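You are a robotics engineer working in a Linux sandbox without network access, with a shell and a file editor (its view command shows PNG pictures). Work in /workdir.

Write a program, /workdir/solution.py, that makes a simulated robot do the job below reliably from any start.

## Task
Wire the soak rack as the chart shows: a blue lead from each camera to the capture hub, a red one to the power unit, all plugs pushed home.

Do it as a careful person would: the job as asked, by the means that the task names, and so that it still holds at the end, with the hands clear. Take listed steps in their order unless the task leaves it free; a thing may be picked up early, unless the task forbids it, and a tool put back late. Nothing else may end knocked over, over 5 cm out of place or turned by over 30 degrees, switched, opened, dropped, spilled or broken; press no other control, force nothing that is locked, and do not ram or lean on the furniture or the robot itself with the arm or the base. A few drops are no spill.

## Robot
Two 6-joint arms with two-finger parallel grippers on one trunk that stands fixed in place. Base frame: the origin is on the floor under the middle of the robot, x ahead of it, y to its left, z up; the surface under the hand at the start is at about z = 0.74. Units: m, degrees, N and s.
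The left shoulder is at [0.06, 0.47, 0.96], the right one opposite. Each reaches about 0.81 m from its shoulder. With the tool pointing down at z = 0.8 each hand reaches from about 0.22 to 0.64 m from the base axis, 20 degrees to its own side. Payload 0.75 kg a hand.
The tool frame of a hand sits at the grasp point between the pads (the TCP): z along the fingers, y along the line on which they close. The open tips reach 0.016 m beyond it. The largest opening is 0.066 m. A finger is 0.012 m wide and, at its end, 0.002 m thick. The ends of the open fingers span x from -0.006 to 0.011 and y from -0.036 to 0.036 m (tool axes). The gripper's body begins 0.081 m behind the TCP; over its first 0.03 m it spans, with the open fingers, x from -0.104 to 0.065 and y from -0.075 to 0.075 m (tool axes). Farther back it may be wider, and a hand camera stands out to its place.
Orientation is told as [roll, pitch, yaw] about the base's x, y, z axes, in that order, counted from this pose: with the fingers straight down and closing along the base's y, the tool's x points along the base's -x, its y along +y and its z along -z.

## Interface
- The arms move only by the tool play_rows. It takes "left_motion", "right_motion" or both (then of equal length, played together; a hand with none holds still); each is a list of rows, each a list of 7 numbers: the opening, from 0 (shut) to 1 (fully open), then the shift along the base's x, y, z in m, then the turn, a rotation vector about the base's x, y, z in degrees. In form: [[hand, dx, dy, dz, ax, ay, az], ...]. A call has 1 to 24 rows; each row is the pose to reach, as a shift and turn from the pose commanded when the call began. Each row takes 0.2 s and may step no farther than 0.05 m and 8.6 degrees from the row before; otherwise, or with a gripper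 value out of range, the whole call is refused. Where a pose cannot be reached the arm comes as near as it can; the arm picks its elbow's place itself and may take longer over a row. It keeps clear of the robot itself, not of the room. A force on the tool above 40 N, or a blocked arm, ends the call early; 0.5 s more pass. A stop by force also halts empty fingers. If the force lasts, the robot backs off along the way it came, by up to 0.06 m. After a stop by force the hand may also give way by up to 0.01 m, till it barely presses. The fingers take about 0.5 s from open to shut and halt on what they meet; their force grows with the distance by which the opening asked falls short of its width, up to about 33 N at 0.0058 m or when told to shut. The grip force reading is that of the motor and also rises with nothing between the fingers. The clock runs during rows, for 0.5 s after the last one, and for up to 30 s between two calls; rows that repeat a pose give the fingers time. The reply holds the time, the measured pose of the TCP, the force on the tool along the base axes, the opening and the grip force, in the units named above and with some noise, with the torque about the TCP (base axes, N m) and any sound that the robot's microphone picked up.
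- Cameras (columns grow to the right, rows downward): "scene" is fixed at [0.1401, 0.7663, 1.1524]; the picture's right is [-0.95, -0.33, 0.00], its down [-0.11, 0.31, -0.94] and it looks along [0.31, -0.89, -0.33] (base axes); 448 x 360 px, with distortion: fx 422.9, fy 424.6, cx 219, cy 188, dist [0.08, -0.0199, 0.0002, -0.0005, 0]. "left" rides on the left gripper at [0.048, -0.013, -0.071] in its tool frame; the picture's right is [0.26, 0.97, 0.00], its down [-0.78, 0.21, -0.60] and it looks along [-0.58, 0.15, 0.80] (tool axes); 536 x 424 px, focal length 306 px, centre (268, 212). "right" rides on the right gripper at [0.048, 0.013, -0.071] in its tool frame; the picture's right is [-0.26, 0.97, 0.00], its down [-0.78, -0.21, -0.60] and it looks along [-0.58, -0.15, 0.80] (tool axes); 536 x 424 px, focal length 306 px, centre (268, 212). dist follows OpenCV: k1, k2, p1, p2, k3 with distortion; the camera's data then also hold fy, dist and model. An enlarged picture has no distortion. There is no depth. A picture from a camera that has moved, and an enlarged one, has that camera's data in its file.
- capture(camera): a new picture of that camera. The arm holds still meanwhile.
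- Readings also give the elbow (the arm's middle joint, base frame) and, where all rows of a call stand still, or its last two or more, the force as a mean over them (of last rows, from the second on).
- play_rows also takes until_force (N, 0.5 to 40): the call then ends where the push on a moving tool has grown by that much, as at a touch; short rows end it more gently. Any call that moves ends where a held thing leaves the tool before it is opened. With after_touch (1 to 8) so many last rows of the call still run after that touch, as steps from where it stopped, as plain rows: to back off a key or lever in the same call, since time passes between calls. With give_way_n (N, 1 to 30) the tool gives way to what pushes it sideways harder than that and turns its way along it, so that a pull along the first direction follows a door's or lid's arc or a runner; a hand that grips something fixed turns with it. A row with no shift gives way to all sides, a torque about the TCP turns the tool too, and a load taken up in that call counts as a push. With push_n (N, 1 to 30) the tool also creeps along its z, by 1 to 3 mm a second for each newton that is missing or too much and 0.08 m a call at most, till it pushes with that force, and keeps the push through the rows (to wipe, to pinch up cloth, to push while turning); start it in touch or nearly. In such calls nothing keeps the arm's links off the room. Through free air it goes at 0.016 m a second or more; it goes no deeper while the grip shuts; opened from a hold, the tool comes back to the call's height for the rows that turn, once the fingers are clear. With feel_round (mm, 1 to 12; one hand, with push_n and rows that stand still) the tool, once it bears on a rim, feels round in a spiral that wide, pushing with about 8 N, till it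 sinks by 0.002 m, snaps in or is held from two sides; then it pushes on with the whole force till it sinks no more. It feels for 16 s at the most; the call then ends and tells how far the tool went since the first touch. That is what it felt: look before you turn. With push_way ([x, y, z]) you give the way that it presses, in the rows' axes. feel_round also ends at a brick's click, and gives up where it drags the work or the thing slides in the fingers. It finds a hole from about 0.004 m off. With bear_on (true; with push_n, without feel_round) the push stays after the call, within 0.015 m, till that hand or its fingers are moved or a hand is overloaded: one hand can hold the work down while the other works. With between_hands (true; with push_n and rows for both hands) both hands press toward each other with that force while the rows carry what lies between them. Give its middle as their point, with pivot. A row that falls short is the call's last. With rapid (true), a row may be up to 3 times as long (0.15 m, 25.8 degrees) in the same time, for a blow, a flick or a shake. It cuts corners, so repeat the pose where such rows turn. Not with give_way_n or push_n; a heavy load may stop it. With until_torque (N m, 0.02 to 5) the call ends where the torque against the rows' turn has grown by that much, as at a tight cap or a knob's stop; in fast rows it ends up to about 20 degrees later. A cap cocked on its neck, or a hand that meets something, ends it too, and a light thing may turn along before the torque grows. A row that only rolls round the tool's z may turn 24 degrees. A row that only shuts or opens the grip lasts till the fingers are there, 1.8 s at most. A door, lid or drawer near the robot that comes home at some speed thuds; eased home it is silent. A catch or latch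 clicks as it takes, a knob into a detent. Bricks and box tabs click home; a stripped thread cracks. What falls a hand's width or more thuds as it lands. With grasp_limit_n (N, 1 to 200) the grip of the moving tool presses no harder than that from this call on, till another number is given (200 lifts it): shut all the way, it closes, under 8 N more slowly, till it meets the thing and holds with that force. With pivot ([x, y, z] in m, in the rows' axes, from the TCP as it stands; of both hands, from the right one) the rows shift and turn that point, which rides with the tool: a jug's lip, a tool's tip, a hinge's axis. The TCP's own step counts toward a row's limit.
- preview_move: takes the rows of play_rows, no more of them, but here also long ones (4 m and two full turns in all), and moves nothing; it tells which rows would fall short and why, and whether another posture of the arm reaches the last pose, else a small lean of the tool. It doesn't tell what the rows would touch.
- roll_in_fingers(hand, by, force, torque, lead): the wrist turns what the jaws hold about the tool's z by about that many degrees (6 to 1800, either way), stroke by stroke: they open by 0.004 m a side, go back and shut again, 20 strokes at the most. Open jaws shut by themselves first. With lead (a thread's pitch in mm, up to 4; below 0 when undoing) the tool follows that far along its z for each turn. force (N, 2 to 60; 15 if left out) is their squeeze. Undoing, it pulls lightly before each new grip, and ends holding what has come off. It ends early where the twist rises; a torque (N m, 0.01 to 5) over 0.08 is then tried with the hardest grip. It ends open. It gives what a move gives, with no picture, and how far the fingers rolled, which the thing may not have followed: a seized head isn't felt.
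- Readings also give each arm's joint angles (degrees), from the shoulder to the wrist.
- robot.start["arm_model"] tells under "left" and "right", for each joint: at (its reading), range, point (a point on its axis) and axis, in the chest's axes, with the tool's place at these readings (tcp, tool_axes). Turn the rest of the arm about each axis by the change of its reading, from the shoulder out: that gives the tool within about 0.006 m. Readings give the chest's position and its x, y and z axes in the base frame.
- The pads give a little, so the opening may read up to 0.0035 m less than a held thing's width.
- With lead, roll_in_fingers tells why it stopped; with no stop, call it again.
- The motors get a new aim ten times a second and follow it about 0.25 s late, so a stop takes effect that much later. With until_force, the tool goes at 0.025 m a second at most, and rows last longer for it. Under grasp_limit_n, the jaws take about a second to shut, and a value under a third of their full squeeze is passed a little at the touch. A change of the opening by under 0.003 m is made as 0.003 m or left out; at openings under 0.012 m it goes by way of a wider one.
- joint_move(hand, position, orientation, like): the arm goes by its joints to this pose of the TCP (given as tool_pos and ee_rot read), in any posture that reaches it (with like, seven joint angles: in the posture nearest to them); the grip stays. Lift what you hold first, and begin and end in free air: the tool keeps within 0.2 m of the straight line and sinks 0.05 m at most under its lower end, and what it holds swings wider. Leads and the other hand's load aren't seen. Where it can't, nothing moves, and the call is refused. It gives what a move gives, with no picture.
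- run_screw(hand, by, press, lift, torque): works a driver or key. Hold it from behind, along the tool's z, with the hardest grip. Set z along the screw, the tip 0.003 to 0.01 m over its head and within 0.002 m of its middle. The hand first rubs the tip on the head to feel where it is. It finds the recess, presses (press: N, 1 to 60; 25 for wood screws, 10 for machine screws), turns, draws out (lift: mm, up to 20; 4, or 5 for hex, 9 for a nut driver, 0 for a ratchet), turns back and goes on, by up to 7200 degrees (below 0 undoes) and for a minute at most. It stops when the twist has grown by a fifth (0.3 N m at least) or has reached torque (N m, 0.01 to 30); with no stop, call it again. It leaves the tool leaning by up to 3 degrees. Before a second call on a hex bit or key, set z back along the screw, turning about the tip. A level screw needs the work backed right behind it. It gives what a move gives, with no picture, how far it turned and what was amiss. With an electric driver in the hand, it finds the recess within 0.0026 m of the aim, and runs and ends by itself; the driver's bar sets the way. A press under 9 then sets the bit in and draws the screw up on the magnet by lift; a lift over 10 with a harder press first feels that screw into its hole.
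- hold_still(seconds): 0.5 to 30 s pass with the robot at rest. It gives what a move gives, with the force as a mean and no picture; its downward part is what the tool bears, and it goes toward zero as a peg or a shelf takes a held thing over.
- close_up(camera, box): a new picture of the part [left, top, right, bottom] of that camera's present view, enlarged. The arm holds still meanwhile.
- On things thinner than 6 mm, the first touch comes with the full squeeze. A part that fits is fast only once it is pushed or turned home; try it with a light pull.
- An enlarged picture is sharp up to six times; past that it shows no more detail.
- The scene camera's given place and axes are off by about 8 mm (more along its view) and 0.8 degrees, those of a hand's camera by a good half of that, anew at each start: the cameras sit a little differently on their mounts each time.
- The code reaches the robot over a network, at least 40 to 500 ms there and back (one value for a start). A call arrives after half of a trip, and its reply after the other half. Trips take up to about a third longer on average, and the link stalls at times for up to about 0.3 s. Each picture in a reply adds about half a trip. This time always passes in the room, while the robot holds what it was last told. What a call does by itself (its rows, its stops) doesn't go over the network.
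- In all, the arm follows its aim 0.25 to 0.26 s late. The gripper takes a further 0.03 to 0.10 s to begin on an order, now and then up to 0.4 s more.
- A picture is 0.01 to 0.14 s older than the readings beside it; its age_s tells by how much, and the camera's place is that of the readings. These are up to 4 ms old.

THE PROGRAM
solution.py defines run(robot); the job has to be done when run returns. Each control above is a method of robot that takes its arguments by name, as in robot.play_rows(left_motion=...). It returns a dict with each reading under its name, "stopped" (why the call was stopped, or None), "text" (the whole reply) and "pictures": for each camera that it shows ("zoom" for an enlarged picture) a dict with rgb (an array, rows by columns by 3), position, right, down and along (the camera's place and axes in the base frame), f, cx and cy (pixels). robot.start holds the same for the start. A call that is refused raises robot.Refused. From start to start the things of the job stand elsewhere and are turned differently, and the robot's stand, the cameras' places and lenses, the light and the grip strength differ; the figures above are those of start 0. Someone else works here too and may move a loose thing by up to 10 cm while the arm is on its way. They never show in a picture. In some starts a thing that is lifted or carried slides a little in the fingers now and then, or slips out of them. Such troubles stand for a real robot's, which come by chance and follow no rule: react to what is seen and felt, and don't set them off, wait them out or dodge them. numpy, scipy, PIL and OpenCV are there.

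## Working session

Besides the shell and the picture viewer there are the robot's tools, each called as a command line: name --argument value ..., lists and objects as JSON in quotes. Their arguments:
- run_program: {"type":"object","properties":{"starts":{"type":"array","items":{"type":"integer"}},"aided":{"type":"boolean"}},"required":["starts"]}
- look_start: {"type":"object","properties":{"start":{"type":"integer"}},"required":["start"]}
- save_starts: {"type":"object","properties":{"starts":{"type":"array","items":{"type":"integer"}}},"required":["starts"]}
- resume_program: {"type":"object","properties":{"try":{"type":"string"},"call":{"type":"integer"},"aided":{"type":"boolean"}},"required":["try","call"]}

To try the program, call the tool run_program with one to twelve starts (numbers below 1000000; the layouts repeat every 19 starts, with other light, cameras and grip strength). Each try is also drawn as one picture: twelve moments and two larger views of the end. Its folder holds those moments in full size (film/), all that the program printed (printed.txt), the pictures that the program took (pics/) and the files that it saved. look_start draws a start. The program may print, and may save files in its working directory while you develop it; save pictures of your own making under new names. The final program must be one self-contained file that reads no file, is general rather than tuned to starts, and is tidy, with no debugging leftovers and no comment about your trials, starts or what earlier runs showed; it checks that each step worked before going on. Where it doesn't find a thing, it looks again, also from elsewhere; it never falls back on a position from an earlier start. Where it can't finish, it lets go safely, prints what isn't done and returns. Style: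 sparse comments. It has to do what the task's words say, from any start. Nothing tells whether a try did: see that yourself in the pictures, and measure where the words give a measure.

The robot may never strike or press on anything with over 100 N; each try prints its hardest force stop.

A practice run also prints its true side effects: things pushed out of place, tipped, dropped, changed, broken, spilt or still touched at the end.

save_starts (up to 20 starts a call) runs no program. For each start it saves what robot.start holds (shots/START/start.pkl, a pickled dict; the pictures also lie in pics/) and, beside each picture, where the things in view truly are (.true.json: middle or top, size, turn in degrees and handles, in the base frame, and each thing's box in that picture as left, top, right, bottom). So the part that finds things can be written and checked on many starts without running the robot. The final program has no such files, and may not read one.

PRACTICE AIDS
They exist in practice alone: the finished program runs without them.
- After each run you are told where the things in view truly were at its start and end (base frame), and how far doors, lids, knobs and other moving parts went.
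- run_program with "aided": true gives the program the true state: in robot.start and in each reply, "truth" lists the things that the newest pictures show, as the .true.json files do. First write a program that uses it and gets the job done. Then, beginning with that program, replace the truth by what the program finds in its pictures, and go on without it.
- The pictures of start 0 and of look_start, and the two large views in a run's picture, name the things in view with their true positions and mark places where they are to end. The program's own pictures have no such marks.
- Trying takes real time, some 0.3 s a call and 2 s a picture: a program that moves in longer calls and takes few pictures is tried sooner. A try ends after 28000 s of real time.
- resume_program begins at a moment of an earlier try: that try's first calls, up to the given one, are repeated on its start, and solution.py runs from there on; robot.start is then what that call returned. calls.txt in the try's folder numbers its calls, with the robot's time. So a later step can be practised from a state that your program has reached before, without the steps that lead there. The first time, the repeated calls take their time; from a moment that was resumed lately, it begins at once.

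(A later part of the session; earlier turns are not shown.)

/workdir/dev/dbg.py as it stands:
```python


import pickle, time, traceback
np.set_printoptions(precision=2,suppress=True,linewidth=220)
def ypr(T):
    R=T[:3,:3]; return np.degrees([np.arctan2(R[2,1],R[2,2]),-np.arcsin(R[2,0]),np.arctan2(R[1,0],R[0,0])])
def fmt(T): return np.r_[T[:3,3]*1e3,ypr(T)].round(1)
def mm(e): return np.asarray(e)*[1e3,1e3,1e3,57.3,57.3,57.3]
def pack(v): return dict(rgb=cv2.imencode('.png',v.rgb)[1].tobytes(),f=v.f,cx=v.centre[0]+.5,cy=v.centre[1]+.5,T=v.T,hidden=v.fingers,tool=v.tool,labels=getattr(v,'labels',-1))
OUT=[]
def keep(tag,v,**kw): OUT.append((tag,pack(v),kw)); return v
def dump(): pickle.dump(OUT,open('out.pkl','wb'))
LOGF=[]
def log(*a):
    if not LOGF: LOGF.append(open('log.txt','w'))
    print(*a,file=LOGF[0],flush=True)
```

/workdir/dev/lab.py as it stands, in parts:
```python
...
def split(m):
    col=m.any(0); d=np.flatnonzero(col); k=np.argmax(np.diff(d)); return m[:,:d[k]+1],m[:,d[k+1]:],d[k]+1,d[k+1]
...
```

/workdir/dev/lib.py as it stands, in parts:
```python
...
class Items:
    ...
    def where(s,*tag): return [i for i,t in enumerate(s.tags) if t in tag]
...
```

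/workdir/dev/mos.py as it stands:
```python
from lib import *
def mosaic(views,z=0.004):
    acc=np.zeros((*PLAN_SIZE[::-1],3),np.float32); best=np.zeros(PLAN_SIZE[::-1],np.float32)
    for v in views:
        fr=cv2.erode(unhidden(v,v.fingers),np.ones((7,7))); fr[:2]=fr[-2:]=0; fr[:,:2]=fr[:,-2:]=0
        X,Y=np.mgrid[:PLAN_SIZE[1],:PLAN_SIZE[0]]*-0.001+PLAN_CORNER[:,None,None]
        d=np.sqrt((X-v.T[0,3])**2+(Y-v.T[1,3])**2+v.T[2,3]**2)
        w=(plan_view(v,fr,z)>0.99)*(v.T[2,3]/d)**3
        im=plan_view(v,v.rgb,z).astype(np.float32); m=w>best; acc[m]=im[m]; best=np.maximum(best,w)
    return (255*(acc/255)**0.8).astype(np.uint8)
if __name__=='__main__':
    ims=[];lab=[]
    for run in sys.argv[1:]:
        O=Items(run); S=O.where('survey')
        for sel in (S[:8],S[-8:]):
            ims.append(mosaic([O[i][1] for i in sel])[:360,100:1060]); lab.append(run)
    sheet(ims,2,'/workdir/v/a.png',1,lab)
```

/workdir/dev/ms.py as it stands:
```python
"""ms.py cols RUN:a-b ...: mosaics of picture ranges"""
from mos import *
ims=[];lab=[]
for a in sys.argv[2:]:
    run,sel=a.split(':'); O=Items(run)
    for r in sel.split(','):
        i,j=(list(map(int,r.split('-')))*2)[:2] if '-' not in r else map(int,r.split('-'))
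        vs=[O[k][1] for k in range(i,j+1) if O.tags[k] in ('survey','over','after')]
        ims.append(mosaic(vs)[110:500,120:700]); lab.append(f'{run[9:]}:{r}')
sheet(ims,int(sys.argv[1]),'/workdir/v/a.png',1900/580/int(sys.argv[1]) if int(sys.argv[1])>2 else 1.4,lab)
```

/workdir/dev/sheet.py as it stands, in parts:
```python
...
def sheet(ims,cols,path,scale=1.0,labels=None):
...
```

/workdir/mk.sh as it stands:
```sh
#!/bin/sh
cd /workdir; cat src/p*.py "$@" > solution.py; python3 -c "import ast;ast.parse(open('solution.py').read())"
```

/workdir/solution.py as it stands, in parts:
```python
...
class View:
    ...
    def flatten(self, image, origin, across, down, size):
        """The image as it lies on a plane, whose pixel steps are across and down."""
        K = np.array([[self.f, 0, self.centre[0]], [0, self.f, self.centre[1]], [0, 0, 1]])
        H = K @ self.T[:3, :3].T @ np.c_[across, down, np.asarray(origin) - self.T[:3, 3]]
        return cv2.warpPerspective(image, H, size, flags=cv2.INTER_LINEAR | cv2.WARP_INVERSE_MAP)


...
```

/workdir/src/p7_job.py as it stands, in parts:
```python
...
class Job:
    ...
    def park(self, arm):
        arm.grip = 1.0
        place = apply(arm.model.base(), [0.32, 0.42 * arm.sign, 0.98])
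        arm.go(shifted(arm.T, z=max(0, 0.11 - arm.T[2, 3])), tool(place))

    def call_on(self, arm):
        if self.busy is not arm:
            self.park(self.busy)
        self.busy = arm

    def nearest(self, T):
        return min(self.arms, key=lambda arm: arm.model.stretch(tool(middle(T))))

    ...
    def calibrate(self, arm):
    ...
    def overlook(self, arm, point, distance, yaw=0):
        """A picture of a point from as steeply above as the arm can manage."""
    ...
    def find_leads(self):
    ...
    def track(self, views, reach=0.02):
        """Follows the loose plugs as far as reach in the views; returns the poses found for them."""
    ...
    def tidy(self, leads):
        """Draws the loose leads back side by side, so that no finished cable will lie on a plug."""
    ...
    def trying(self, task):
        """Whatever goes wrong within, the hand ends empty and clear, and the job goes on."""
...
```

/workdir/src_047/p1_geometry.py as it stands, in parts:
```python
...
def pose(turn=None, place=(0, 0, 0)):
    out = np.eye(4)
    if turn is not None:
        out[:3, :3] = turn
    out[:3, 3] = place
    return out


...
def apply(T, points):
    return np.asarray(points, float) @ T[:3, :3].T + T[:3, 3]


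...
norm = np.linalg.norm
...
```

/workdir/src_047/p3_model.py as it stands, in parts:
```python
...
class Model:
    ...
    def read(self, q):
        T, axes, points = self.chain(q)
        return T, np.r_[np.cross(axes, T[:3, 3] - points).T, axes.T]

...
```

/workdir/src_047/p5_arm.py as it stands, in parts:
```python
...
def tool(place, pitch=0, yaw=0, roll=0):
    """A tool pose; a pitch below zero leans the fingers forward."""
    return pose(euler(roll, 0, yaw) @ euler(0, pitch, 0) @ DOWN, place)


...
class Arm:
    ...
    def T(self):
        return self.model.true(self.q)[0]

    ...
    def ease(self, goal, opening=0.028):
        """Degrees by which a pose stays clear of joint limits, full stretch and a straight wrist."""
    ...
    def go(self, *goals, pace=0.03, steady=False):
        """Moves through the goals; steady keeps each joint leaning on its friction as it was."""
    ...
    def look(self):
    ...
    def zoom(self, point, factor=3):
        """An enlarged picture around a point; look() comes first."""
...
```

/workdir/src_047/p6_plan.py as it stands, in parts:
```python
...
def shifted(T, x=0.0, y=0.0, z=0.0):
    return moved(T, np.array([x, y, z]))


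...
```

View /workdir/v/a.png

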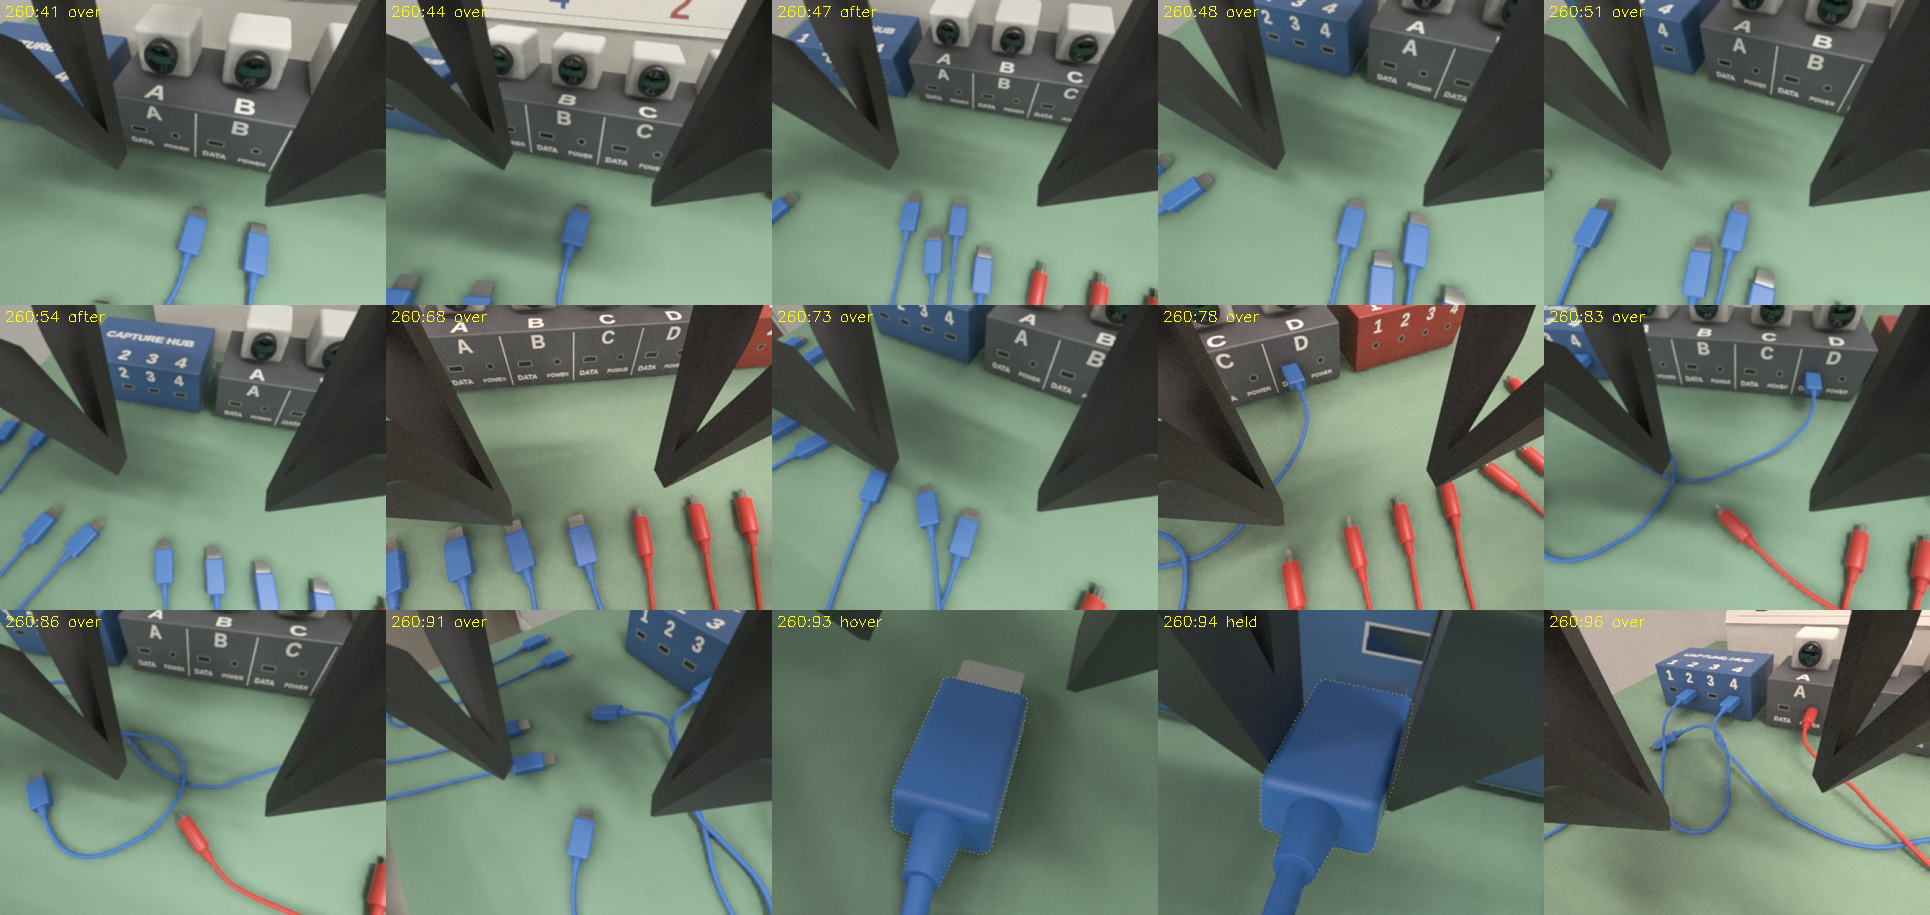

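```bash
cd /workdir; cat > dev/xcross.py <<'EOF'

def course(lead):
    a,b=(p.T for p in lead)
    d=(a[:2,0]+b[:2,0]); d/=norm(d); c=(a[:2,3]+b[:2,3])/2; s=np.array([-d[1],d[0]]); s*=np.sign(s@(a[:2,3]-c))
    t=np.linspace(0,np.pi,20)[:,None]
    bend=c-0.181*d+0.024*(np.cos(t)*s-np.sin(t)*d)
    return np.vstack([np.linspace(a[:2,3],bend[0],45)[:-1],bend,np.linspace(bend[-1],b[:2,3],45)[1:]])

def run(robot):
    job=Job(robot)
    for arm in job.arms: job.park(arm)
    for arm in job.arms: job.calibrate(arm)
    leads=job.find_leads(); both=leads['blue']+leads['red']
    job.plugs=[p for l in both for p in l]
    keep('mark',job.views[-1],leads=[[(p.colour,p.T) for p in l] for l in both])
    spots=[]
    for (i,a),(j,b) in itertools.combinations(enumerate(both),2):
        A,B=course(a),course(b); D=norm(A[:,None]-B[None],axis=2)
        while D.min()<0.006:
            k,l=np.unravel_index(D.argmin(),D.shape); P=(A[k]+B[l])/2
            spots.append((i,j,P)); D[norm(A-P,axis=1)<0.03]=1
    for i,j,P in sorted(spots,key=lambda s:-s[2][1]):
        point=np.r_[P,0.004]; done=False
        for dist,turn,pitch in itertools.product((0.10,0.14),(0,40,75,110),(18,6,-6,-18)):
            for arm in sorted(job.arms,key=lambda a:a is not job.nearest(pose(None,point))):
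                goal=tool(point,pitch,-turn*arm.sign)@pose(None,[0,0,-dist])
                if not done and arm.ease(goal)>5:
                    with job.trying('view'):
                        job.call_on(arm); arm.grip=1.0
                        arm.go(shifted(arm.T,z=max(0,0.09-arm.T[2,3])),goal)
                        keep('over',arm.look()); keep('cross',arm.zoom(point,3),pair=(i,j),P=P); done=True
                        log(i,j,P,dist,turn,pitch,arm.side)
        if not done: log(i,j,P,'not seen')
    dump()
EOF
./mk.sh dev/dbg.py dev/xcross.py
```

```text
(no output)
```

run_program --starts '[2,4,8,10,11,13]'

```text
start 2: the program ran to its end; ended at 129 s after 91 calls; force stops 0; side effects: none; picture: runs/048_start2/film.png
truly, at the start (base frame, m): data lead middle [0.354, 0.384, 0.742]; data plug middle [0.456, 0.44, 0.745], turned -73.0 degrees; data plug middle [0.47, 0.394, 0.745], turned -73.0 degrees; data lead middle [0.277, 0.203, 0.742]; data plug middle [0.389, 0.235, 0.745], turned -85.0 degrees; data plug middle [0.392, 0.19, 0.746], turned -87.0 degrees; data lead middle [0.364, 0.226, 0.743]; data plug middle [0.474, 0.252, 0.745], turned -83.0 degrees; data plug middle [0.48, 0.204, 0.745], turned -83.0 degrees; data lead middle [0.351, 0.159, 0.743]; data plug middle [0.467, 0.154, 0.745], turned -105.0 degrees; data plug middle [0.455, 0.107, 0.745], turned -105.0 degrees; power lead middle [0.349, 0.067, 0.742]; power plug middle [0.465, 0.056, 0.746], turned -108.0 degrees; power plug middle [0.451, 0.01, 0.746], turned -108.0 degrees; power lead middle [0.363, -0.023, 0.742]
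truly, at the end (base frame, m): data lead middle [0.354, 0.384, 0.742]; data plug middle [0.456, 0.44, 0.745], turned -73.0 degrees; data plug middle [0.47, 0.394, 0.745], turned -73.0 degrees; data lead middle [0.277, 0.203, 0.742]; data plug middle [0.389, 0.235, 0.745], turned -85.0 degrees; data plug middle [0.392, 0.19, 0.746], turned -87.0 degrees; data lead middle [0.364, 0.226, 0.743]; data plug middle [0.474, 0.252, 0.745], turned -83.0 degrees; data plug middle [0.48, 0.204, 0.745], turned -83.0 degrees; data lead middle [0.351, 0.159, 0.743]; data plug middle [0.467, 0.154, 0.745], turned -105.0 degrees; data plug middle [0.455, 0.107, 0.745], turned -105.0 degrees; power lead middle [0.349, 0.067, 0.742]; power plug middle [0.465, 0.056, 0.746], turned -108.0 degrees; power plug middle [0.451, 0.01, 0.746], turned -108.0 degrees; power lead middle [0.363, -0.023, 0.742]

start 4: the program ran to its end; ended at 120 s after 66 calls; force stops 0; side effects: none; picture: runs/048_start4/film.png
truly, at the start (base frame, m): data lead middle [0.365, 0.395, 0.744]; data plug middle [0.476, 0.441, 0.745], turned -81.0 degrees; data plug middle [0.477, 0.392, 0.745], turned -77.0 degrees; data lead middle [0.353, 0.372, 0.743]; data plug middle [0.467, 0.347, 0.745], turned -112.0 degrees; data plug middle [0.447, 0.304, 0.745], turned -114.0 degrees; data lead middle [0.308, 0.222, 0.743]; data plug middle [0.423, 0.242, 0.745], turned -91.0 degrees; data plug middle [0.42, 0.196, 0.745], turned -93.0 degrees; data lead middle [0.329, 0.162, 0.743]; data plug middle [0.444, 0.152, 0.745], turned -105.0 degrees; data plug middle [0.432, 0.106, 0.745], turned -108.0 degrees; power lead middle [0.371, 0.03, 0.742]; power plug middle [0.482, 0.065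, 0.746], turned -85.0 degrees; power plug middle [0.487, 0.017, 0.746], turned -85.0 degrees; power lead middle [0.302, -0.019, 0.745]
truly, at the end (base frame, m): data lead middle [0.365, 0.395, 0.744]; data plug middle [0.476, 0.441, 0.745], turned -81.0 degrees; data plug middle [0.477, 0.392, 0.745], turned -77.0 degrees; data lead middle [0.353, 0.372, 0.743]; data plug middle [0.467, 0.347, 0.745], turned -112.0 degrees; data plug middle [0.447, 0.304, 0.745], turned -114.0 degrees; data lead middle [0.308, 0.222, 0.743]; data plug middle [0.423, 0.242, 0.745], turned -91.0 degrees; data plug middle [0.42, 0.196, 0.745], turned -93.0 degrees; data lead middle [0.329, 0.162, 0.743]; data plug middle [0.444, 0.152, 0.745], turned -105.0 degrees; data plug middle [0.432, 0.106, 0.745], turned -108.0 degrees; power lead middle [0.371, 0.03, 0.742]; power plug middle [0.482, 0.065, 0.746], turned -85.0 degrees; power plug middle [0.487, 0.017, 0.746], turned -85.0 degrees; power lead middle [0.302, -0.019, 0.745]

start 8: the program ran to its end; ended at 121 s after 71 calls; force stops 0; side effects: none; picture: runs/048_start8/film.png
truly, at the start (base frame, m): data lead middle [0.338, 0.394, 0.742]; data plug middle [0.453, 0.372, 0.745], turned -113.0 degrees; data plug middle [0.434, 0.328, 0.745], turned -113.0 degrees; data lead middle [0.36, 0.221, 0.742]; data plug middle [0.469, 0.261, 0.745], turned -82.0 degrees; data plug middle [0.476, 0.213, 0.745], turned -82.0 degrees; data lead middle [0.355, 0.148, 0.742]; data plug middle [0.47, 0.167, 0.745], turned -93.0 degrees; data plug middle [0.468, 0.119, 0.745], turned -93.0 degrees; data lead middle [0.321, 0.075, 0.742]; data plug middle [0.437, 0.08, 0.745], turned -99.0 degrees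; data plug middle [0.429, 0.033, 0.745], turned -99.0 degrees; power lead middle [0.353, -0.101, 0.742]; power plug middle [0.451, -0.038, 0.746], turned -73.0 degrees; power plug middle [0.468, -0.082, 0.746], turned -70.0 degrees; power lead middle [0.342, -0.121, 0.745]
truly, at the end (base frame, m): data lead middle [0.338, 0.394, 0.742]; data plug middle [0.453, 0.372, 0.745], turned -113.0 degrees; data plug middle [0.434, 0.328, 0.745], turned -113.0 degrees; data lead middle [0.36, 0.221, 0.742]; data plug middle [0.469, 0.261, 0.745], turned -82.0 degrees; data plug middle [0.476, 0.213, 0.745], turned -82.0 degrees; data lead middle [0.355, 0.148, 0.742]; data plug middle [0.47, 0.167, 0.745], turned -93.0 degrees; data plug middle [0.468, 0.119, 0.745], turned -93.0 degrees; data lead middle [0.321, 0.075, 0.742]; data plug middle [0.437, 0.08, 0.745], turned -99.0 degrees; data plug middle [0.429, 0.033, 0.745], turned -99.0 degrees; power lead middle [0.353, -0.101, 0.742]; power plug middle [0.451, -0.038, 0.746], turned -73.0 degrees; power plug middle [0.468, -0.082, 0.746], turned -70.0 degrees; power lead middle [0.342, -0.121, 0.745]

start 10: the program ran to its end; ended at 114 s after 67 calls; force stops 0; side effects: none; picture: runs/048_start10/film.png
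truly, at the start (base frame, m): data lead middle [0.301, 0.379, 0.742]; data plug middle [0.416, 0.399, 0.745], turned -92.0 degrees; data plug middle [0.414, 0.351, 0.745], turned -92.0 degrees; data lead middle [0.273, 0.205, 0.742]; data plug middle [0.363, 0.279, 0.745], turned -63.0 degrees; data plug middle [0.385, 0.236, 0.745], turned -63.0 degrees; data lead middle [0.37, 0.202, 0.745]; data plug middle [0.485, 0.199, 0.745], turned -105.0 degrees; data plug middle [0.473, 0.152, 0.745], turned -105.0 degrees; data lead middle [0.371, 0.079, 0.742]; data plug middle [0.479, 0.097, 0.745], turned -81.0 degrees; data plug middle [0.487, 0.05, 0.745], turned -81.0 degrees; power lead middle [0.309, 0.034, 0.742]; power plug middle [0.42, 0.044, 0.746], turned -96.0 degrees; power plug middle [0.423, -0.002, 0.746], turned -99.0 degrees; power lead middle [0.325, -0.026, 0.744]
truly, at the end (base frame, m): data lead middle [0.301, 0.379, 0.742]; data plug middle [0.416, 0.399, 0.745], turned -92.0 degrees; data plug middle [0.414, 0.351, 0.745], turned -92.0 degrees; data lead middle [0.273, 0.205, 0.742]; data plug middle [0.363, 0.279, 0.745], turned -63.0 degrees; data plug middle [0.385, 0.236, 0.745], turned -63.0 degrees; data lead middle [0.37, 0.202, 0.745]; data plug middle [0.485, 0.199, 0.745], turned -105.0 degrees; data plug middle [0.473, 0.152, 0.745], turned -105.0 degrees; data lead middle [0.371, 0.079, 0.742]; data plug middle [0.479, 0.097, 0.745], turned -81.0 degrees; data plug middle [0.487, 0.05, 0.745], turned -81.0 degrees; power lead middle [0.309, 0.034, 0.742]; power plug middle [0.42, 0.044, 0.746], turned -96.0 degrees; power plug middle [0.423, -0.002, 0.746], turned -99.0 degrees; power lead middle [0.325, -0.026, 0.744]

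start 11: the program ran to its end; ended at 128 s after 58 calls; force stops 0; side effects: none; picture: runs/048_start11/film.png
truly, at the start (base frame, m): data lead middle [0.39, 0.381, 0.742]; data plug middle [0.506, 0.371, 0.745], turned -107.0 degrees; data plug middle [0.492, 0.325, 0.745], turned -107.0 degrees; data lead middle [0.288, 0.169, 0.743]; data plug middle [0.385, 0.237, 0.745], turned -68.0 degrees; data plug middle [0.4, 0.191, 0.745], turned -70.0 degrees; data lead middle [0.33, 0.117, 0.743]; data plug middle [0.442, 0.147, 0.745], turned -87.0 degrees; data plug middle [0.445, 0.099, 0.745], turned -88.0 degrees; data lead middle [0.37, 0.042, 0.743]; data plug middle [0.486, 0.061, 0.745], turned -94.0 degrees; data plug middle [0.481, 0.013, 0.745], turned -95.0 degrees; power lead middle [0.369, -0.014, 0.743]; power plug middle [0.482, -0.028, 0.746], turned -102.0 degrees; power plug middle [0.472, -0.073, 0.746], turned -109.0 degrees; power lead middle [0.361, -0.178, 0.742]
truly, at the end (base frame, m): data lead middle [0.39, 0.381, 0.742]; data plug middle [0.506, 0.371, 0.745], turned -107.0 degrees; data plug middle [0.492, 0.325, 0.745], turned -107.0 degrees; data lead middle [0.288, 0.169, 0.743]; data plug middle [0.385, 0.237, 0.745], turned -68.0 degrees; data plug middle [0.4, 0.191, 0.745], turned -70.0 degrees; data lead middle [0.33, 0.117, 0.743]; data plug middle [0.442, 0.147, 0.745], turned -87.0 degrees; data plug middle [0.445, 0.099, 0.745], turned -88.0 degrees; data lead middle [0.37, 0.042, 0.743]; data plug middle [0.486, 0.061, 0.745], turned -94.0 degrees; data plug middle [0.481, 0.013, 0.745], turned -95.0 degrees; power lead middle [0.369, -0.014, 0.743]; power plug middle [0.482, -0.028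, 0.746], turned -102.0 degrees; power plug middle [0.472, -0.073, 0.746], turned -109.0 degrees; power lead middle [0.361, -0.178, 0.742]

start 13: the program ran to its end; ended at 121 s after 61 calls; force stops 0; side effects: none; picture: runs/048_start13/film.png
truly, at the start (base frame, m): data lead middle [0.336, 0.365, 0.742]; data plug middle [0.449, 0.388, 0.745], turned -87.0 degrees; data plug middle [0.451, 0.34, 0.745], turned -93.0 degrees; data lead middle [0.363, 0.289, 0.742]; data plug middle [0.474, 0.26, 0.745], turned -115.0 degrees; data plug middle [0.456, 0.216, 0.745], turned -117.0 degrees; data lead middle [0.273, 0.048, 0.742]; data plug middle [0.382, 0.089, 0.745], turned -82.0 degrees; data plug middle [0.389, 0.041, 0.745], turned -82.0 degrees; data lead middle [0.349, 0.026, 0.743]; data plug middle [0.461, 0.044, 0.745], turned -92.0 degrees; data plug middle [0.46, -0.004, 0.745], turned -92.0 degrees; power lead middle [0.364, -0.051, 0.742]; power plug middle [0.48, -0.042, 0.746], turned -98.0 degrees; power plug middle [0.474, -0.09, 0.746], turned -98.0 degrees; power lead middle [0.355, -0.125, 0.742]
truly, at the end (base frame, m): data lead middle [0.336, 0.365, 0.742]; data plug middle [0.449, 0.388, 0.745], turned -87.0 degrees; data plug middle [0.451, 0.34, 0.745], turned -93.0 degrees; data lead middle [0.363, 0.289, 0.742]; data plug middle [0.474, 0.26, 0.745], turned -115.0 degrees; data plug middle [0.456, 0.216, 0.745], turned -117.0 degrees; data lead middle [0.273, 0.048, 0.742]; data plug middle [0.382, 0.089, 0.745], turned -82.0 degrees; data plug middle [0.389, 0.041, 0.745], turned -82.0 degrees; data lead middle [0.349, 0.026, 0.743]; data plug middle [0.461, 0.044, 0.745], turned -92.0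 degrees; data plug middle [0.46, -0.004, 0.745], turned -92.0 degrees; power lead middle [0.364, -0.051, 0.742]; power plug middle [0.48, -0.042, 0.746], turned -98.0 degrees; power plug middle [0.474, -0.09, 0.746], turned -98.0 degrees; power lead middle [0.355, -0.125, 0.742]
```

```bash
cd /workdir/dev; cp ../solution_039.py ../solution.py; cat > t61.py <<'EOF'
from mos import *
ims=[];lab=[]
for run in sys.argv[1:]:
    O=Items(run)
    for i in O.where('cross'):
        t,v,kw=O[i]; P=kw['P']
        im=v.flatten(v.rgb,[P[0]+0.035,P[1]+0.035,0.004],[0,-0.00025,0],[-0.00025,0,0],(280,280))
        ims.append((255*(im/255.)**.75).astype(np.uint8)); lab.append(f"{run[9:]} {kw['pair']} {P[0]*1e3:.0f},{P[1]*1e3:.0f}")
sheet(ims,7,'/workdir/v/a.png',0.97,lab); print(len(ims))
EOF
python3 t61.py 048_start{2,4,8,10,11,13}; grep -c 'not seen' ../runs/048_*/log.txt
```

```text
32
../runs/048_start10/log.txt:0
../runs/048_start11/log.txt:0
../runs/048_start13/log.txt:0
../runs/048_start2/log.txt:0
../runs/048_start4/log.txt:0
../runs/048_start8/log.txt:0
```

View /workdir/v/a.png

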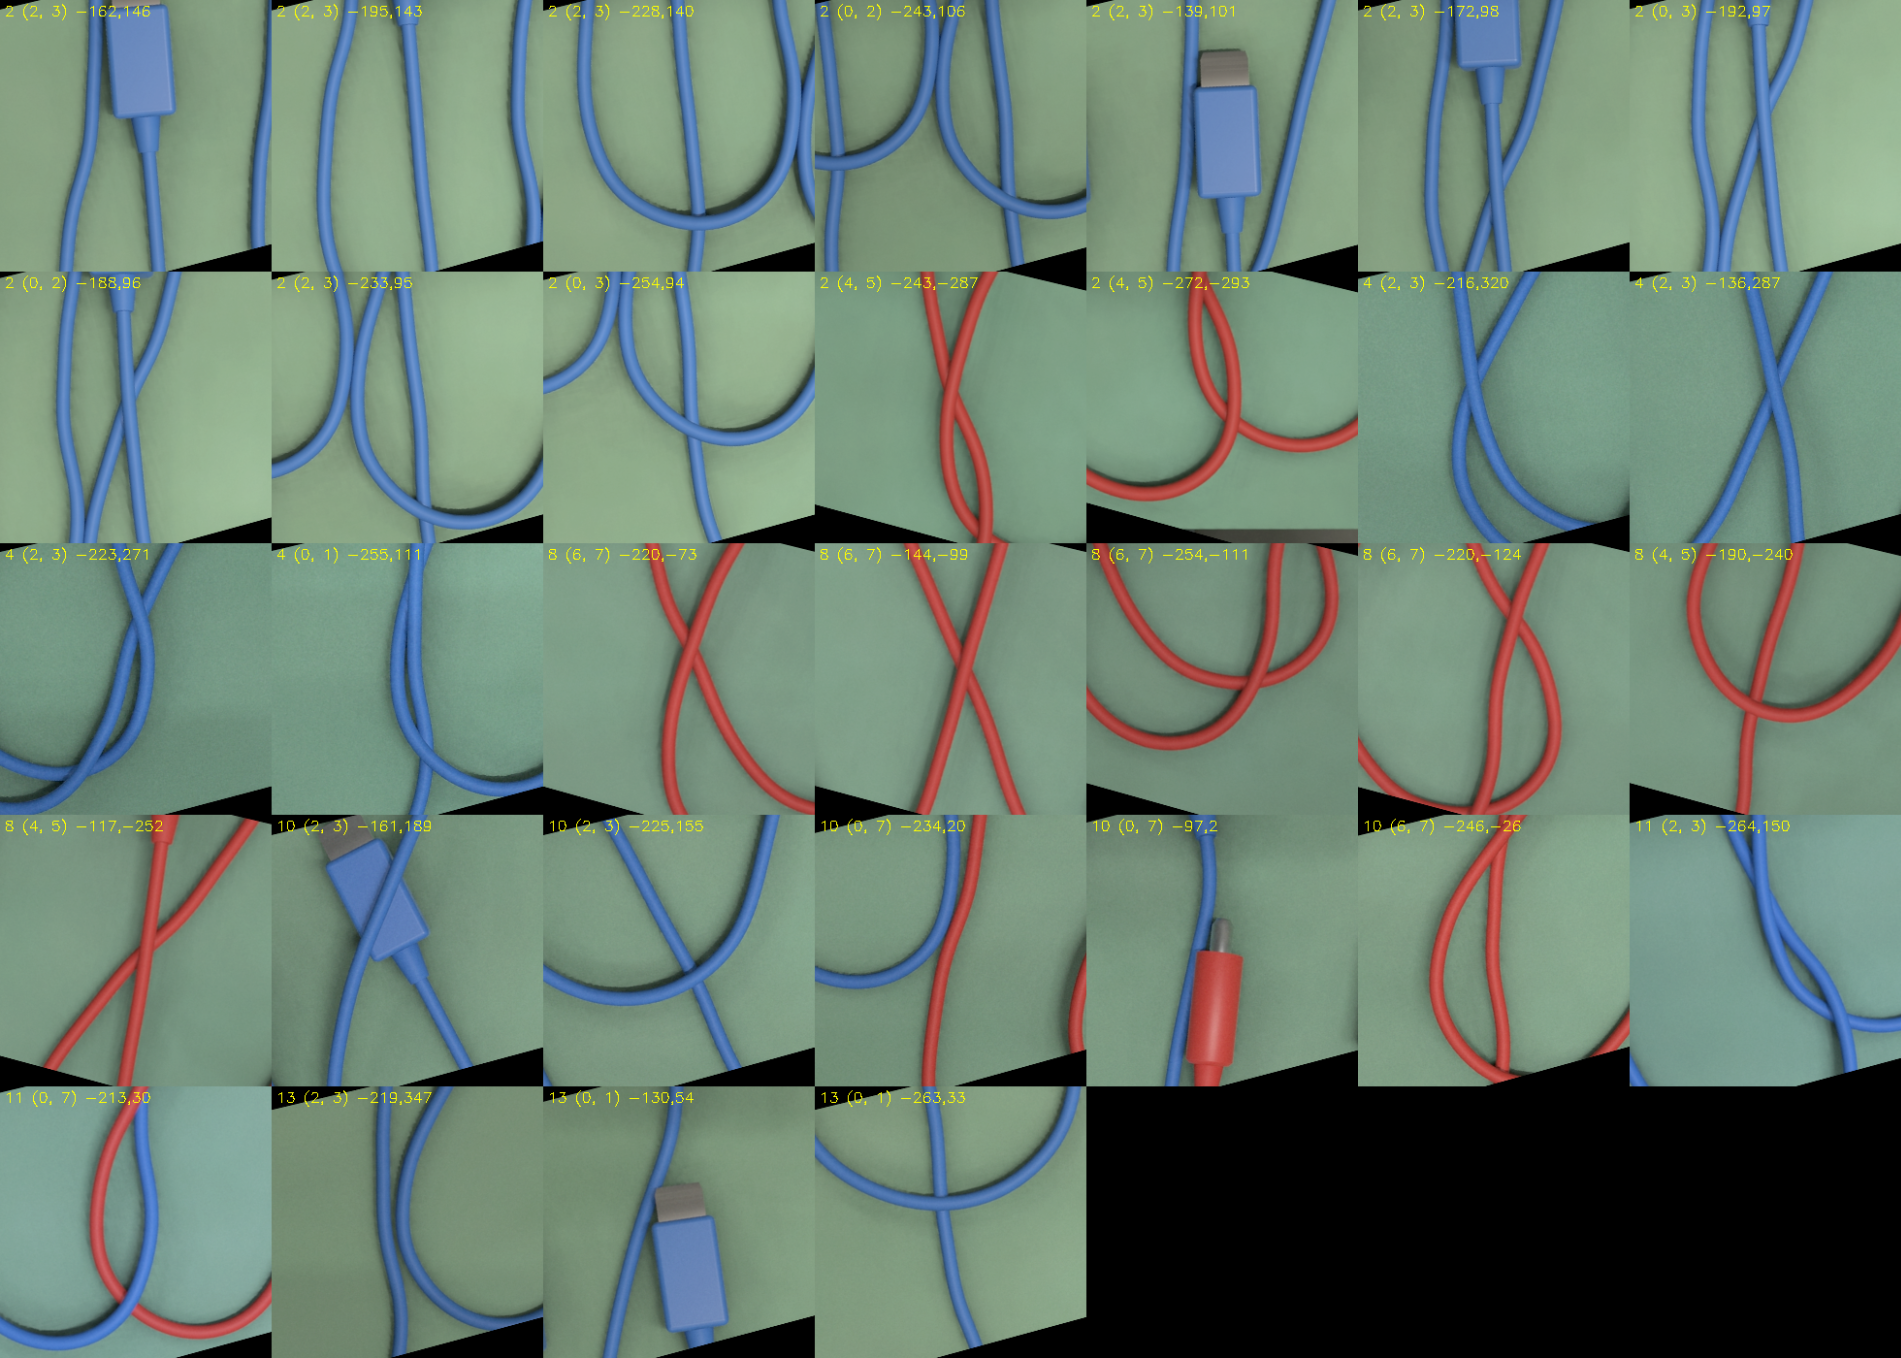

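```bash
cd /workdir/dev; cat > t62.py <<'EOF'
import glob,re,os,collections,sys,numpy as np
L=collections.defaultdict(list)
for d in sorted(glob.glob('/workdir/runs/0*_start*')):
    k=int(os.path.basename(d)[:3]); n=int(d.split('start')[1])
    if k<int(sys.argv[1]) or not os.path.exists(d+'/log.txt'): continue
    t=open(d+'/log.txt').read()
    if t.count('\n== ')<20: continue
    mv=[]
    for m in re.finditer(r'moved (.*?) \[(.*?)\] \[(.*?)\] ([\d.]+)',t):
        a,b=np.array(m[2].split(),float),np.array(m[3].split(),float)
        if np.hypot(*(a-b)[:2])>50 and float(m[4])>0.75: mv.append(m[1].replace(' plug for','').replace('camera','cam').replace('power unit port','pu').replace('hub port','hub'))
    ok='All the plugs' in open(d+'/printed.txt').read()
    L[n%19].append(f"{k}/{n}:{'' if ok else 'FAIL '}f{t.count('FAILED')} r{t.count('relay')} a{t.count('AMBIG')} {','.join(dict.fromkeys(mv))}")
for l in sorted(L): print(l,' | '.join(L[l]))
EOF
python3 t62.py 28
```

```text
0 28/38:f0 r2 a0  | 32/57:f1 r2 a0  | 37/76:f1 r2 a0 
1 28/39:f0 r2 a0 blue cam B | 32/58:f0 r2 a0  | 37/77:f0 r2 a0 blue cam B
2 28/40:f0 r3 a0 blue cam C | 32/59:f2 r1 a0 blue cam C,red cam D | 37/78:f1 r4 a0 blue cam C | 38/97:f1 r2 a0 blue cam C | 47/249:f0 r2 a0 blue cam C | 47/268:f1 r2 a0 blue cam C
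3 28/41:f1 r1 a0 blue cam C,red cam B | 32/60:f0 r1 a0 blue cam C,red cam B | 37/79:f0 r2 a0 blue cam C,red cam B
4 28/42:f4 r12 a0 blue cam C,blue cam A,blue hub 3 | 32/61:f1 r2 a0 blue cam C,blue hub 1,blue hub 3,red pu 2 | 37/61:f6 r7 a0 blue cam C,blue hub 3 | 38/80:f5 r11 a0 blue cam C,blue hub 3,blue cam A | 38/99:f3 r12 a0 blue cam C,blue hub 3 | 44/232:FAIL f12 r9 a3 blue cam C,blue port 4,blue port 2 | 47/251:f6 r14 a0 blue cam C,blue hub 3 | 47/270:f4 r12 a1 blue cam C,red cam C,blue hub 3,blue cam A
5 28/24:f0 r3 a0  | 28/43:f0 r3 a0 
6 31/44:f0 r2 a0 blue cam C | 38/82:f1 r2 a0 blue cam C
7 31/45:f0 r1 a0 blue cam A | 32/64:f2 r4 a0  | 38/83:f2 r2 a0 blue cam A
8 28/103:f0 r2 a0 red pu 1 | 31/46:FAIL f12 r5 a0 red cam D,red pu 2 | 32/65:f0 r2 a0  | 37/46:f3 r4 a0 red cam D,red pu 4 | 38/46:f2 r3 a0 red cam D | 38/84:f0 r2 a0 red pu 1 | 47/255:f2 r4 a1 red cam D,red cam C | 47/274:f0 r3 a0 red pu 2
9 31/47:f0 r4 a0 blue cam D,red pu 1 | 32/66:f0 r2 a0 blue cam D | 38/85:f0 r2 a0 
10 31/48:f3 r5 a0 blue cam C | 32/67:f1 r2 a0  | 38/86:f0 r2 a0  | 47/257:f0 r1 a0  | 47/276:f0 r2 a0 
11 31/49:f2 r1 a0 blue cam B | 32/68:f0 r1 a0  | 38/87:f1 r3 a0 blue cam B | 47/258:f1 r1 a0 blue cam B | 47/277:f0 r1 a0 blue cam B
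12 31/50:f0 r1 a0 red cam D | 32/69:f0 r1 a0 red cam D | 38/88:f0 r1 a0 
13 28/32:f1 r4 a0  | 31/51:f6 r3 a0  | 32/70:FAIL f12 r3 a0 blue cam C | 37/70:f0 r2 a0 blue cam C | 38/89:f0 r3 a0 blue cam C | 47/241:f2 r8 a0 blue cam C | 47/260:FAIL f35 r20 a2 blue cam C,blue hub 2,blue cam B
14 31/52:f0 r2 a0  | 37/71:f0 r2 a0 
15 31/53:f4 r4 a0  | 37/72:f0 r2 a0 
16 28/35:f0 r2 a0  | 31/54:f0 r2 a0  | 37/73:f0 r2 a0 
17 28/36:f1 r4 a0  | 31/55:f0 r2 a0 blue cam B | 37/74:f0 r1 a0 
18 28/37:f1 r3 a0  | 37/75:f0 r2 a0 
```

```bash
cd /workdir/dev; grep -E '^==|FAILED|moved|AMBIG|relay|heard' ../runs/047_start270/log.txt | grep -v 'snap\|click' | sed 's/ plug for//; s/  */ /g' | cut -c1-150 | head -90; python3 ms.py 2 047_start270:0-11,62-80
```

```text
== tidy blue plug [-95.1 151.7 5. -0.1 0.6 -1.6] [-170. 163. 5. 0. -0. 0.] t 110.3 pic 13
== tidy blue plug [-98.6 103.9 3.7 -7.3 0.2 -4. ] [-170. 117. 5. 0. -0. 0.] t 143.0 pic 16
== tidy blue plug [-86.9 11.3 5. 0.2 0.3 -17.2] [-170. 27. 5. 0. -0. 0.] t 175.3 pic 20
== tidy blue plug [-75.3 58.7 4.7 0.7 0. -15.3] [-170. 73. 5. 0. -0. 0.] t 201.9 pic 23
== tidy red plug [ -65.2 -27.3 6. 0.1 -0.1 -174. ] [-170. -17. 6. 0. -0. 0.] t 234.2 pic 27
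== tidy red plug [-31.3 -72.3 5. 0.6 0.6 5.1] [-170. -63. 6. 0. -0. 0.] t 265.2 pic 30
== tidy red plug [-106.6 -156.5 5.6 0. 0.4 -25.7] [-170. -153. 6. 0. -0. 0.] t 300.4 pic 34
== tidy red plug [-116. -102.4 6.3 -0.2 -0.4 18.9] [-170. -107. 6. 0. -0. 0.] t 330.8 pic 37
== tidy red plug [-109.7 -213. 5.8 -0.2 0.1 10.8] [-170. -217. 6. 0. -0. 0.] t 375.7 pic 41
== tidy red plug [-103.3 -262.4 5. 0. 0.3 -1.1] [-170. -263. 6. 0. -0. 0.] t 413.4 pic 44
== tidy red plug [ -33.6 -309.3 5.5 -0.1 0.5 29.6] [-170. -327. 6. 0. -0. 0.] t 446.8 pic 48
== tidy red plug [ -10. -350.6 5.1 -0.4 0.2 29.9] [-170. -373. 6. 0. -0. 0.] t 480.0 pic 51
== tidy blue plug [-72.1 208.5 4.7 -0.1 0.3 -23.7] [-170. 217. 5. 0. -0. 0.] t 518.4 pic 55
== tidy blue plug [-52.1 251.5 4.3 1.4 0.2 -22.3] [-170. 263. 5. 0. -0. 0.] t 549.4 pic 58
== tidy blue plug [-42.1 353. 4.6 -0.1 0.4 9.1] [-170. 353. 5. 0. -0. 0.] t 582.9 pic 62
== tidy blue plug [-53.6 301.3 4.6 0.7 0.7 -1.1] [-170. 307. 5. 0. -0. 0.] t 611.0 pic 65
== red power unit port 3 [-170.3 -156.7 5.7 0.1 -0.4 -16.6] t 678.1 pic 82
== red camera B [-168.4 -105.6 5. 0.6 0.2 5.2] t 730.4 pic 87
 AMBIG red pic 101
 moved red camera B [-168.4 -105.6 5. 0.6 0.2 5.2] [-149.8 -94.9 5.7 -0. 0.2 74.6] 1.0
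 moved red camera A [-168.1 -5.7 5.7 -0.1 0. 32.8] [-170.3 -29.5 5.6 0.2 0.5 83.6] 0.81
 relay right -20 0 0 False [-112.3 -95.9 6. 0. -0. -25. ]
== red camera B [-112.3 -95.9 6. 0. -0. -25. ] t 840.8 pic 104
== red camera A [-170.3 -29.5 5.6 0.2 0.5 83.6] t 898.9 pic 109
 moved red camera A [-170.3 -29.5 5.6 0.2 0.5 83.6] [-192.1 -51.9 5.8 0.1 -0.5 87.3] 0.99
 relay right -20 0 0 True [-171. -15. 6. 0. -0. 0.]
== red camera A [-171. -15. 6. 0. -0. 0.] t 1005.8 pic 127
== red power unit port 1 [-178.7 -47.5 5.5 0.2 -0.1 119. ] t 1062.1 pic 132
 relay left -20 0 0 False [-156. -90. 6. 0. -0. 0.]
== red power unit port 1 [-156. -90. 6. 0. -0. 0.] t 1113.8 pic 135
== blue camera D [-170. 23.3 4.6 0.8 0.3 -22.7] t 1171.6 pic 140
== blue hub port 4 [-168.6 68. 4.6 1.2 -0.1 -14.1] t 1260.8 pic 148
== red power unit port 4 [-167.7 -262.8 5.5 0.2 0.9 1.2] t 1308.9 pic 153
== red camera C [-166.4 -217.9 5.2 0.2 0.1 2.1] t 1358.1 pic 158
 moved blue camera C [-172. 118.2 4.3 2.6 0.6 31.7] [-76.5 234.2 5.3 4.1 1.4 99.6] 0.79
 moved red camera C [-166.4 -217.9 5.2 0.2 0.1 2.1] [-191.4 -168.9 5.4 0.5 0.9 55.1] 1.0
== blue hub port 2 [-164.8 169.3 4.7 0.5 0.4 30.6] t 1459.0 pic 177
== blue camera C [-76.5 234.2 5.3 4.1 1.4 99.6] t 1509.8 pic 182
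== blue hub port 1 [-164.2 255.1 4.6 1.9 1.1 -8.5] t 1582.2 pic 188
== blue camera B [-166.3 206.7 3.8 -0.9 0.1 -45.8] t 1632.9 pic 194
== red camera D [-172.7 -309.3 5.9 -0.2 -0.8 49.5] t 1688.6 pic 200
== red power unit port 2 [-170.7 -368.4 5.4 -0.1 -0.3 7.3] t 1747.2 pic 206
 moved blue camera A [-170.6 308.8 4.6 0. 1. -0.2] [-163.9 274.7 4.7 0.3 0.9 98.2] 0.63
 moved blue hub port 3 [-166.4 353.6 4.7 -0.1 0.5 3. ] [-138. 285.7 4.8 -0.4 0.7 75. ] 0.8
 moved red power unit port 2 [-170.7 -368.4 5.4 -0.1 -0.3 7.3] [-152.1 -359.5 5.8 -0.2 -0.4 -84.2] 1.0
== blue camera A [-163.9 274.7 4.7 0.3 0.9 98.2] t 1852.9 pic 225
 relay left -20 0 0 True [-186. 255. 5. 0. -0. 0.]
== blue camera A [-186. 255. 5. 0. -0. 0.] t 1898.8 pic 229
 relay left 12 0 38 True [-187.3 305.9 5. 0. -0. 25. ]
== blue camera A [-187.3 305.9 5. 0. -0. 25. ] t 1939.6 pic 233
 relay left 0 0 38 True [-187.3 335.9 5. 0. -0. 25. ]
 FAILED Failed('it is no longer where it was') 
== blue camera A [-186.1 303.1 7.7 75.9 -0.5 27.1] t 1958.5 pic 236
 relay left 0 0 38 True [-187.3 335.9 5. 0. -0. 25. ]
 FAILED Failed('it is no longer where it was') 
== blue camera A [-186. 303.3 7.7 75.9 -0.3 27. ] t 1975.2 pic 239
 relay left 0 0 38 True [-187.3 335.9 5. 0. -0. 25. ]
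 FAILED Failed('the left arm stopped in row 4 (left hand): the force on the tool passed its limit at 45 N (the readings are from after the stop); the 
== blue camera A [-186.2 303.4 7.8 75.9 -0.4 27. ] t 1999.0 pic 242
 relay left 0 0 38 True [-157.3 320.9 5. 0. -0. 25. ]
 FAILED Failed('it is no longer where it was') 
== blue hub port 3 [-137.9 286.1 4.5 -1.7 0.3 72.9] t 2015.5 pic 245
 moved blue hub port 3 [-137.9 286.1 4.5 -1.7 0.3 72.9] [-188.9 277.1 4.6 -2.1 -0.1 16.4] 0.94
 relay left 0 0 38 True [-186. -90. 5. 0. -0. 0.]
== blue hub port 3 [-186. -90. 5. 0. -0. 0.] t 2133.8 pic 263
== blue hub port 1 [ -1.8 290. 32.2 0.3 -0. 12.7] t 2225.8 pic 284
== blue camera A [-184.8 311. 4.7 1. -0. 30.2] t 2267.6 pic 288
 moved blue camera A [-184.8 311. 4.7 1. -0. 30.2] [-265.7 -14.4 5. 0. -0. -172.2] 0.78
 relay left 12 180 38 True [-172.9 -37. 5. 0. -0. -30. ]
== blue camera A [-172.9 -37. 5. 0. -0. -30. ] t 2363.3 pic 306
 relay left -20 0 38 True [-112.3 -54.1 5. 0. -0. 25. ]
== blue camera A [-112.3 -54.1 5. 0. -0. 25. ] t 2428.4 pic 310
```

View /workdir/v/a.png

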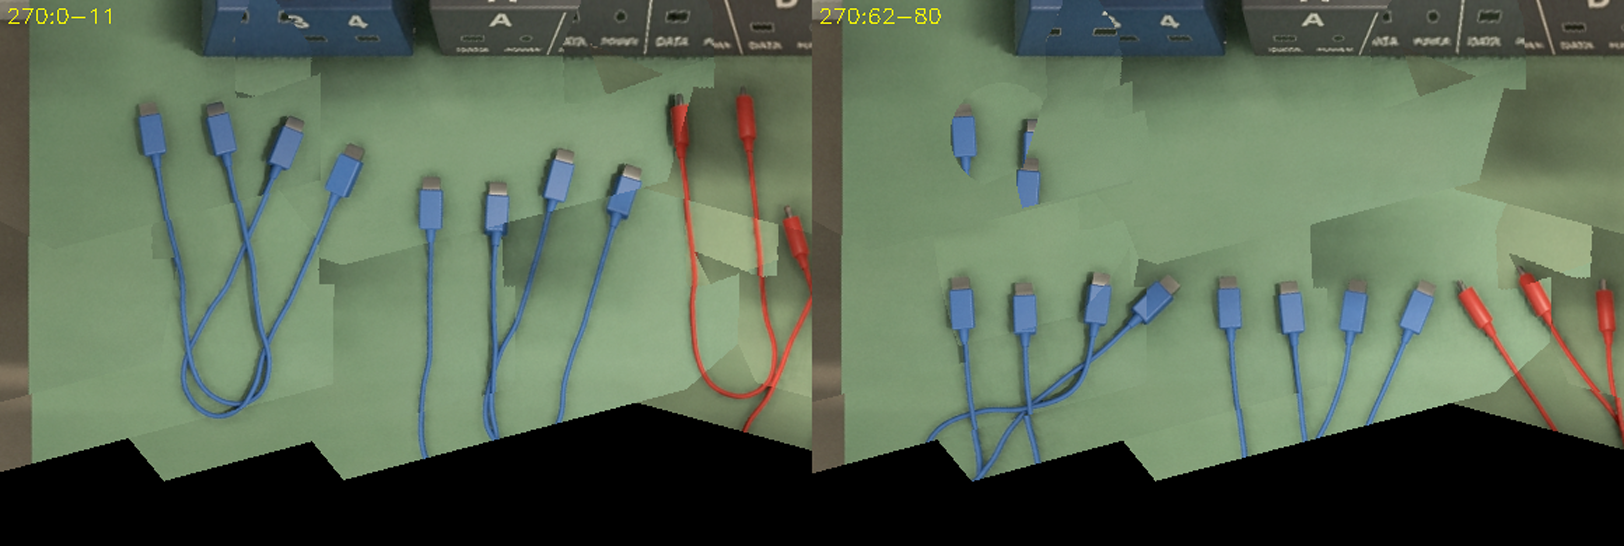

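```bash
cd /workdir; cat runs/048_start*/log.txt | grep -v found | grep -v anchor | awk '{print $(NF-3),$(NF-2),$(NF-1),$NF}' | sort | uniq -c; cat > dev/xbehind.py <<'EOF'

def run(robot):
    job=Job(robot)
    for arm in job.arms: job.park(arm)
    for arm in job.arms: job.calibrate(arm)
    leads=job.find_leads(); both=leads['blue']+leads['red']
    job.plugs=[p for l in both for p in l]
    def shots():
        for p in sorted(job.plugs,key=lambda p:-p.T[1,3]*job.busy.sign):
            point=apply(p.T,[-0.105,0,0])*[1,1,0]; arm=job.nearest(p.T)
            if job.overlook(arm,point,0.12):
                v=job.views[-1]; job.track([v])
                keep('behind',arm.zoom(apply(p.T,[-0.09,0,0]),2),me=job.plugs.index(p),plugs=[(q.colour,q.T) for q in job.plugs])
            else: log('unseen',fmt(p.T))
    shots()
    if TIDY:
        job.tidy(both); shots()
    dump()
TIDY=False
EOF
./mk.sh dev/dbg.py dev/xbehind.py
```

```text
     22 0.1 0 18 left
      8 0.1 0 18 right
      2 0.1 0 6 left
```

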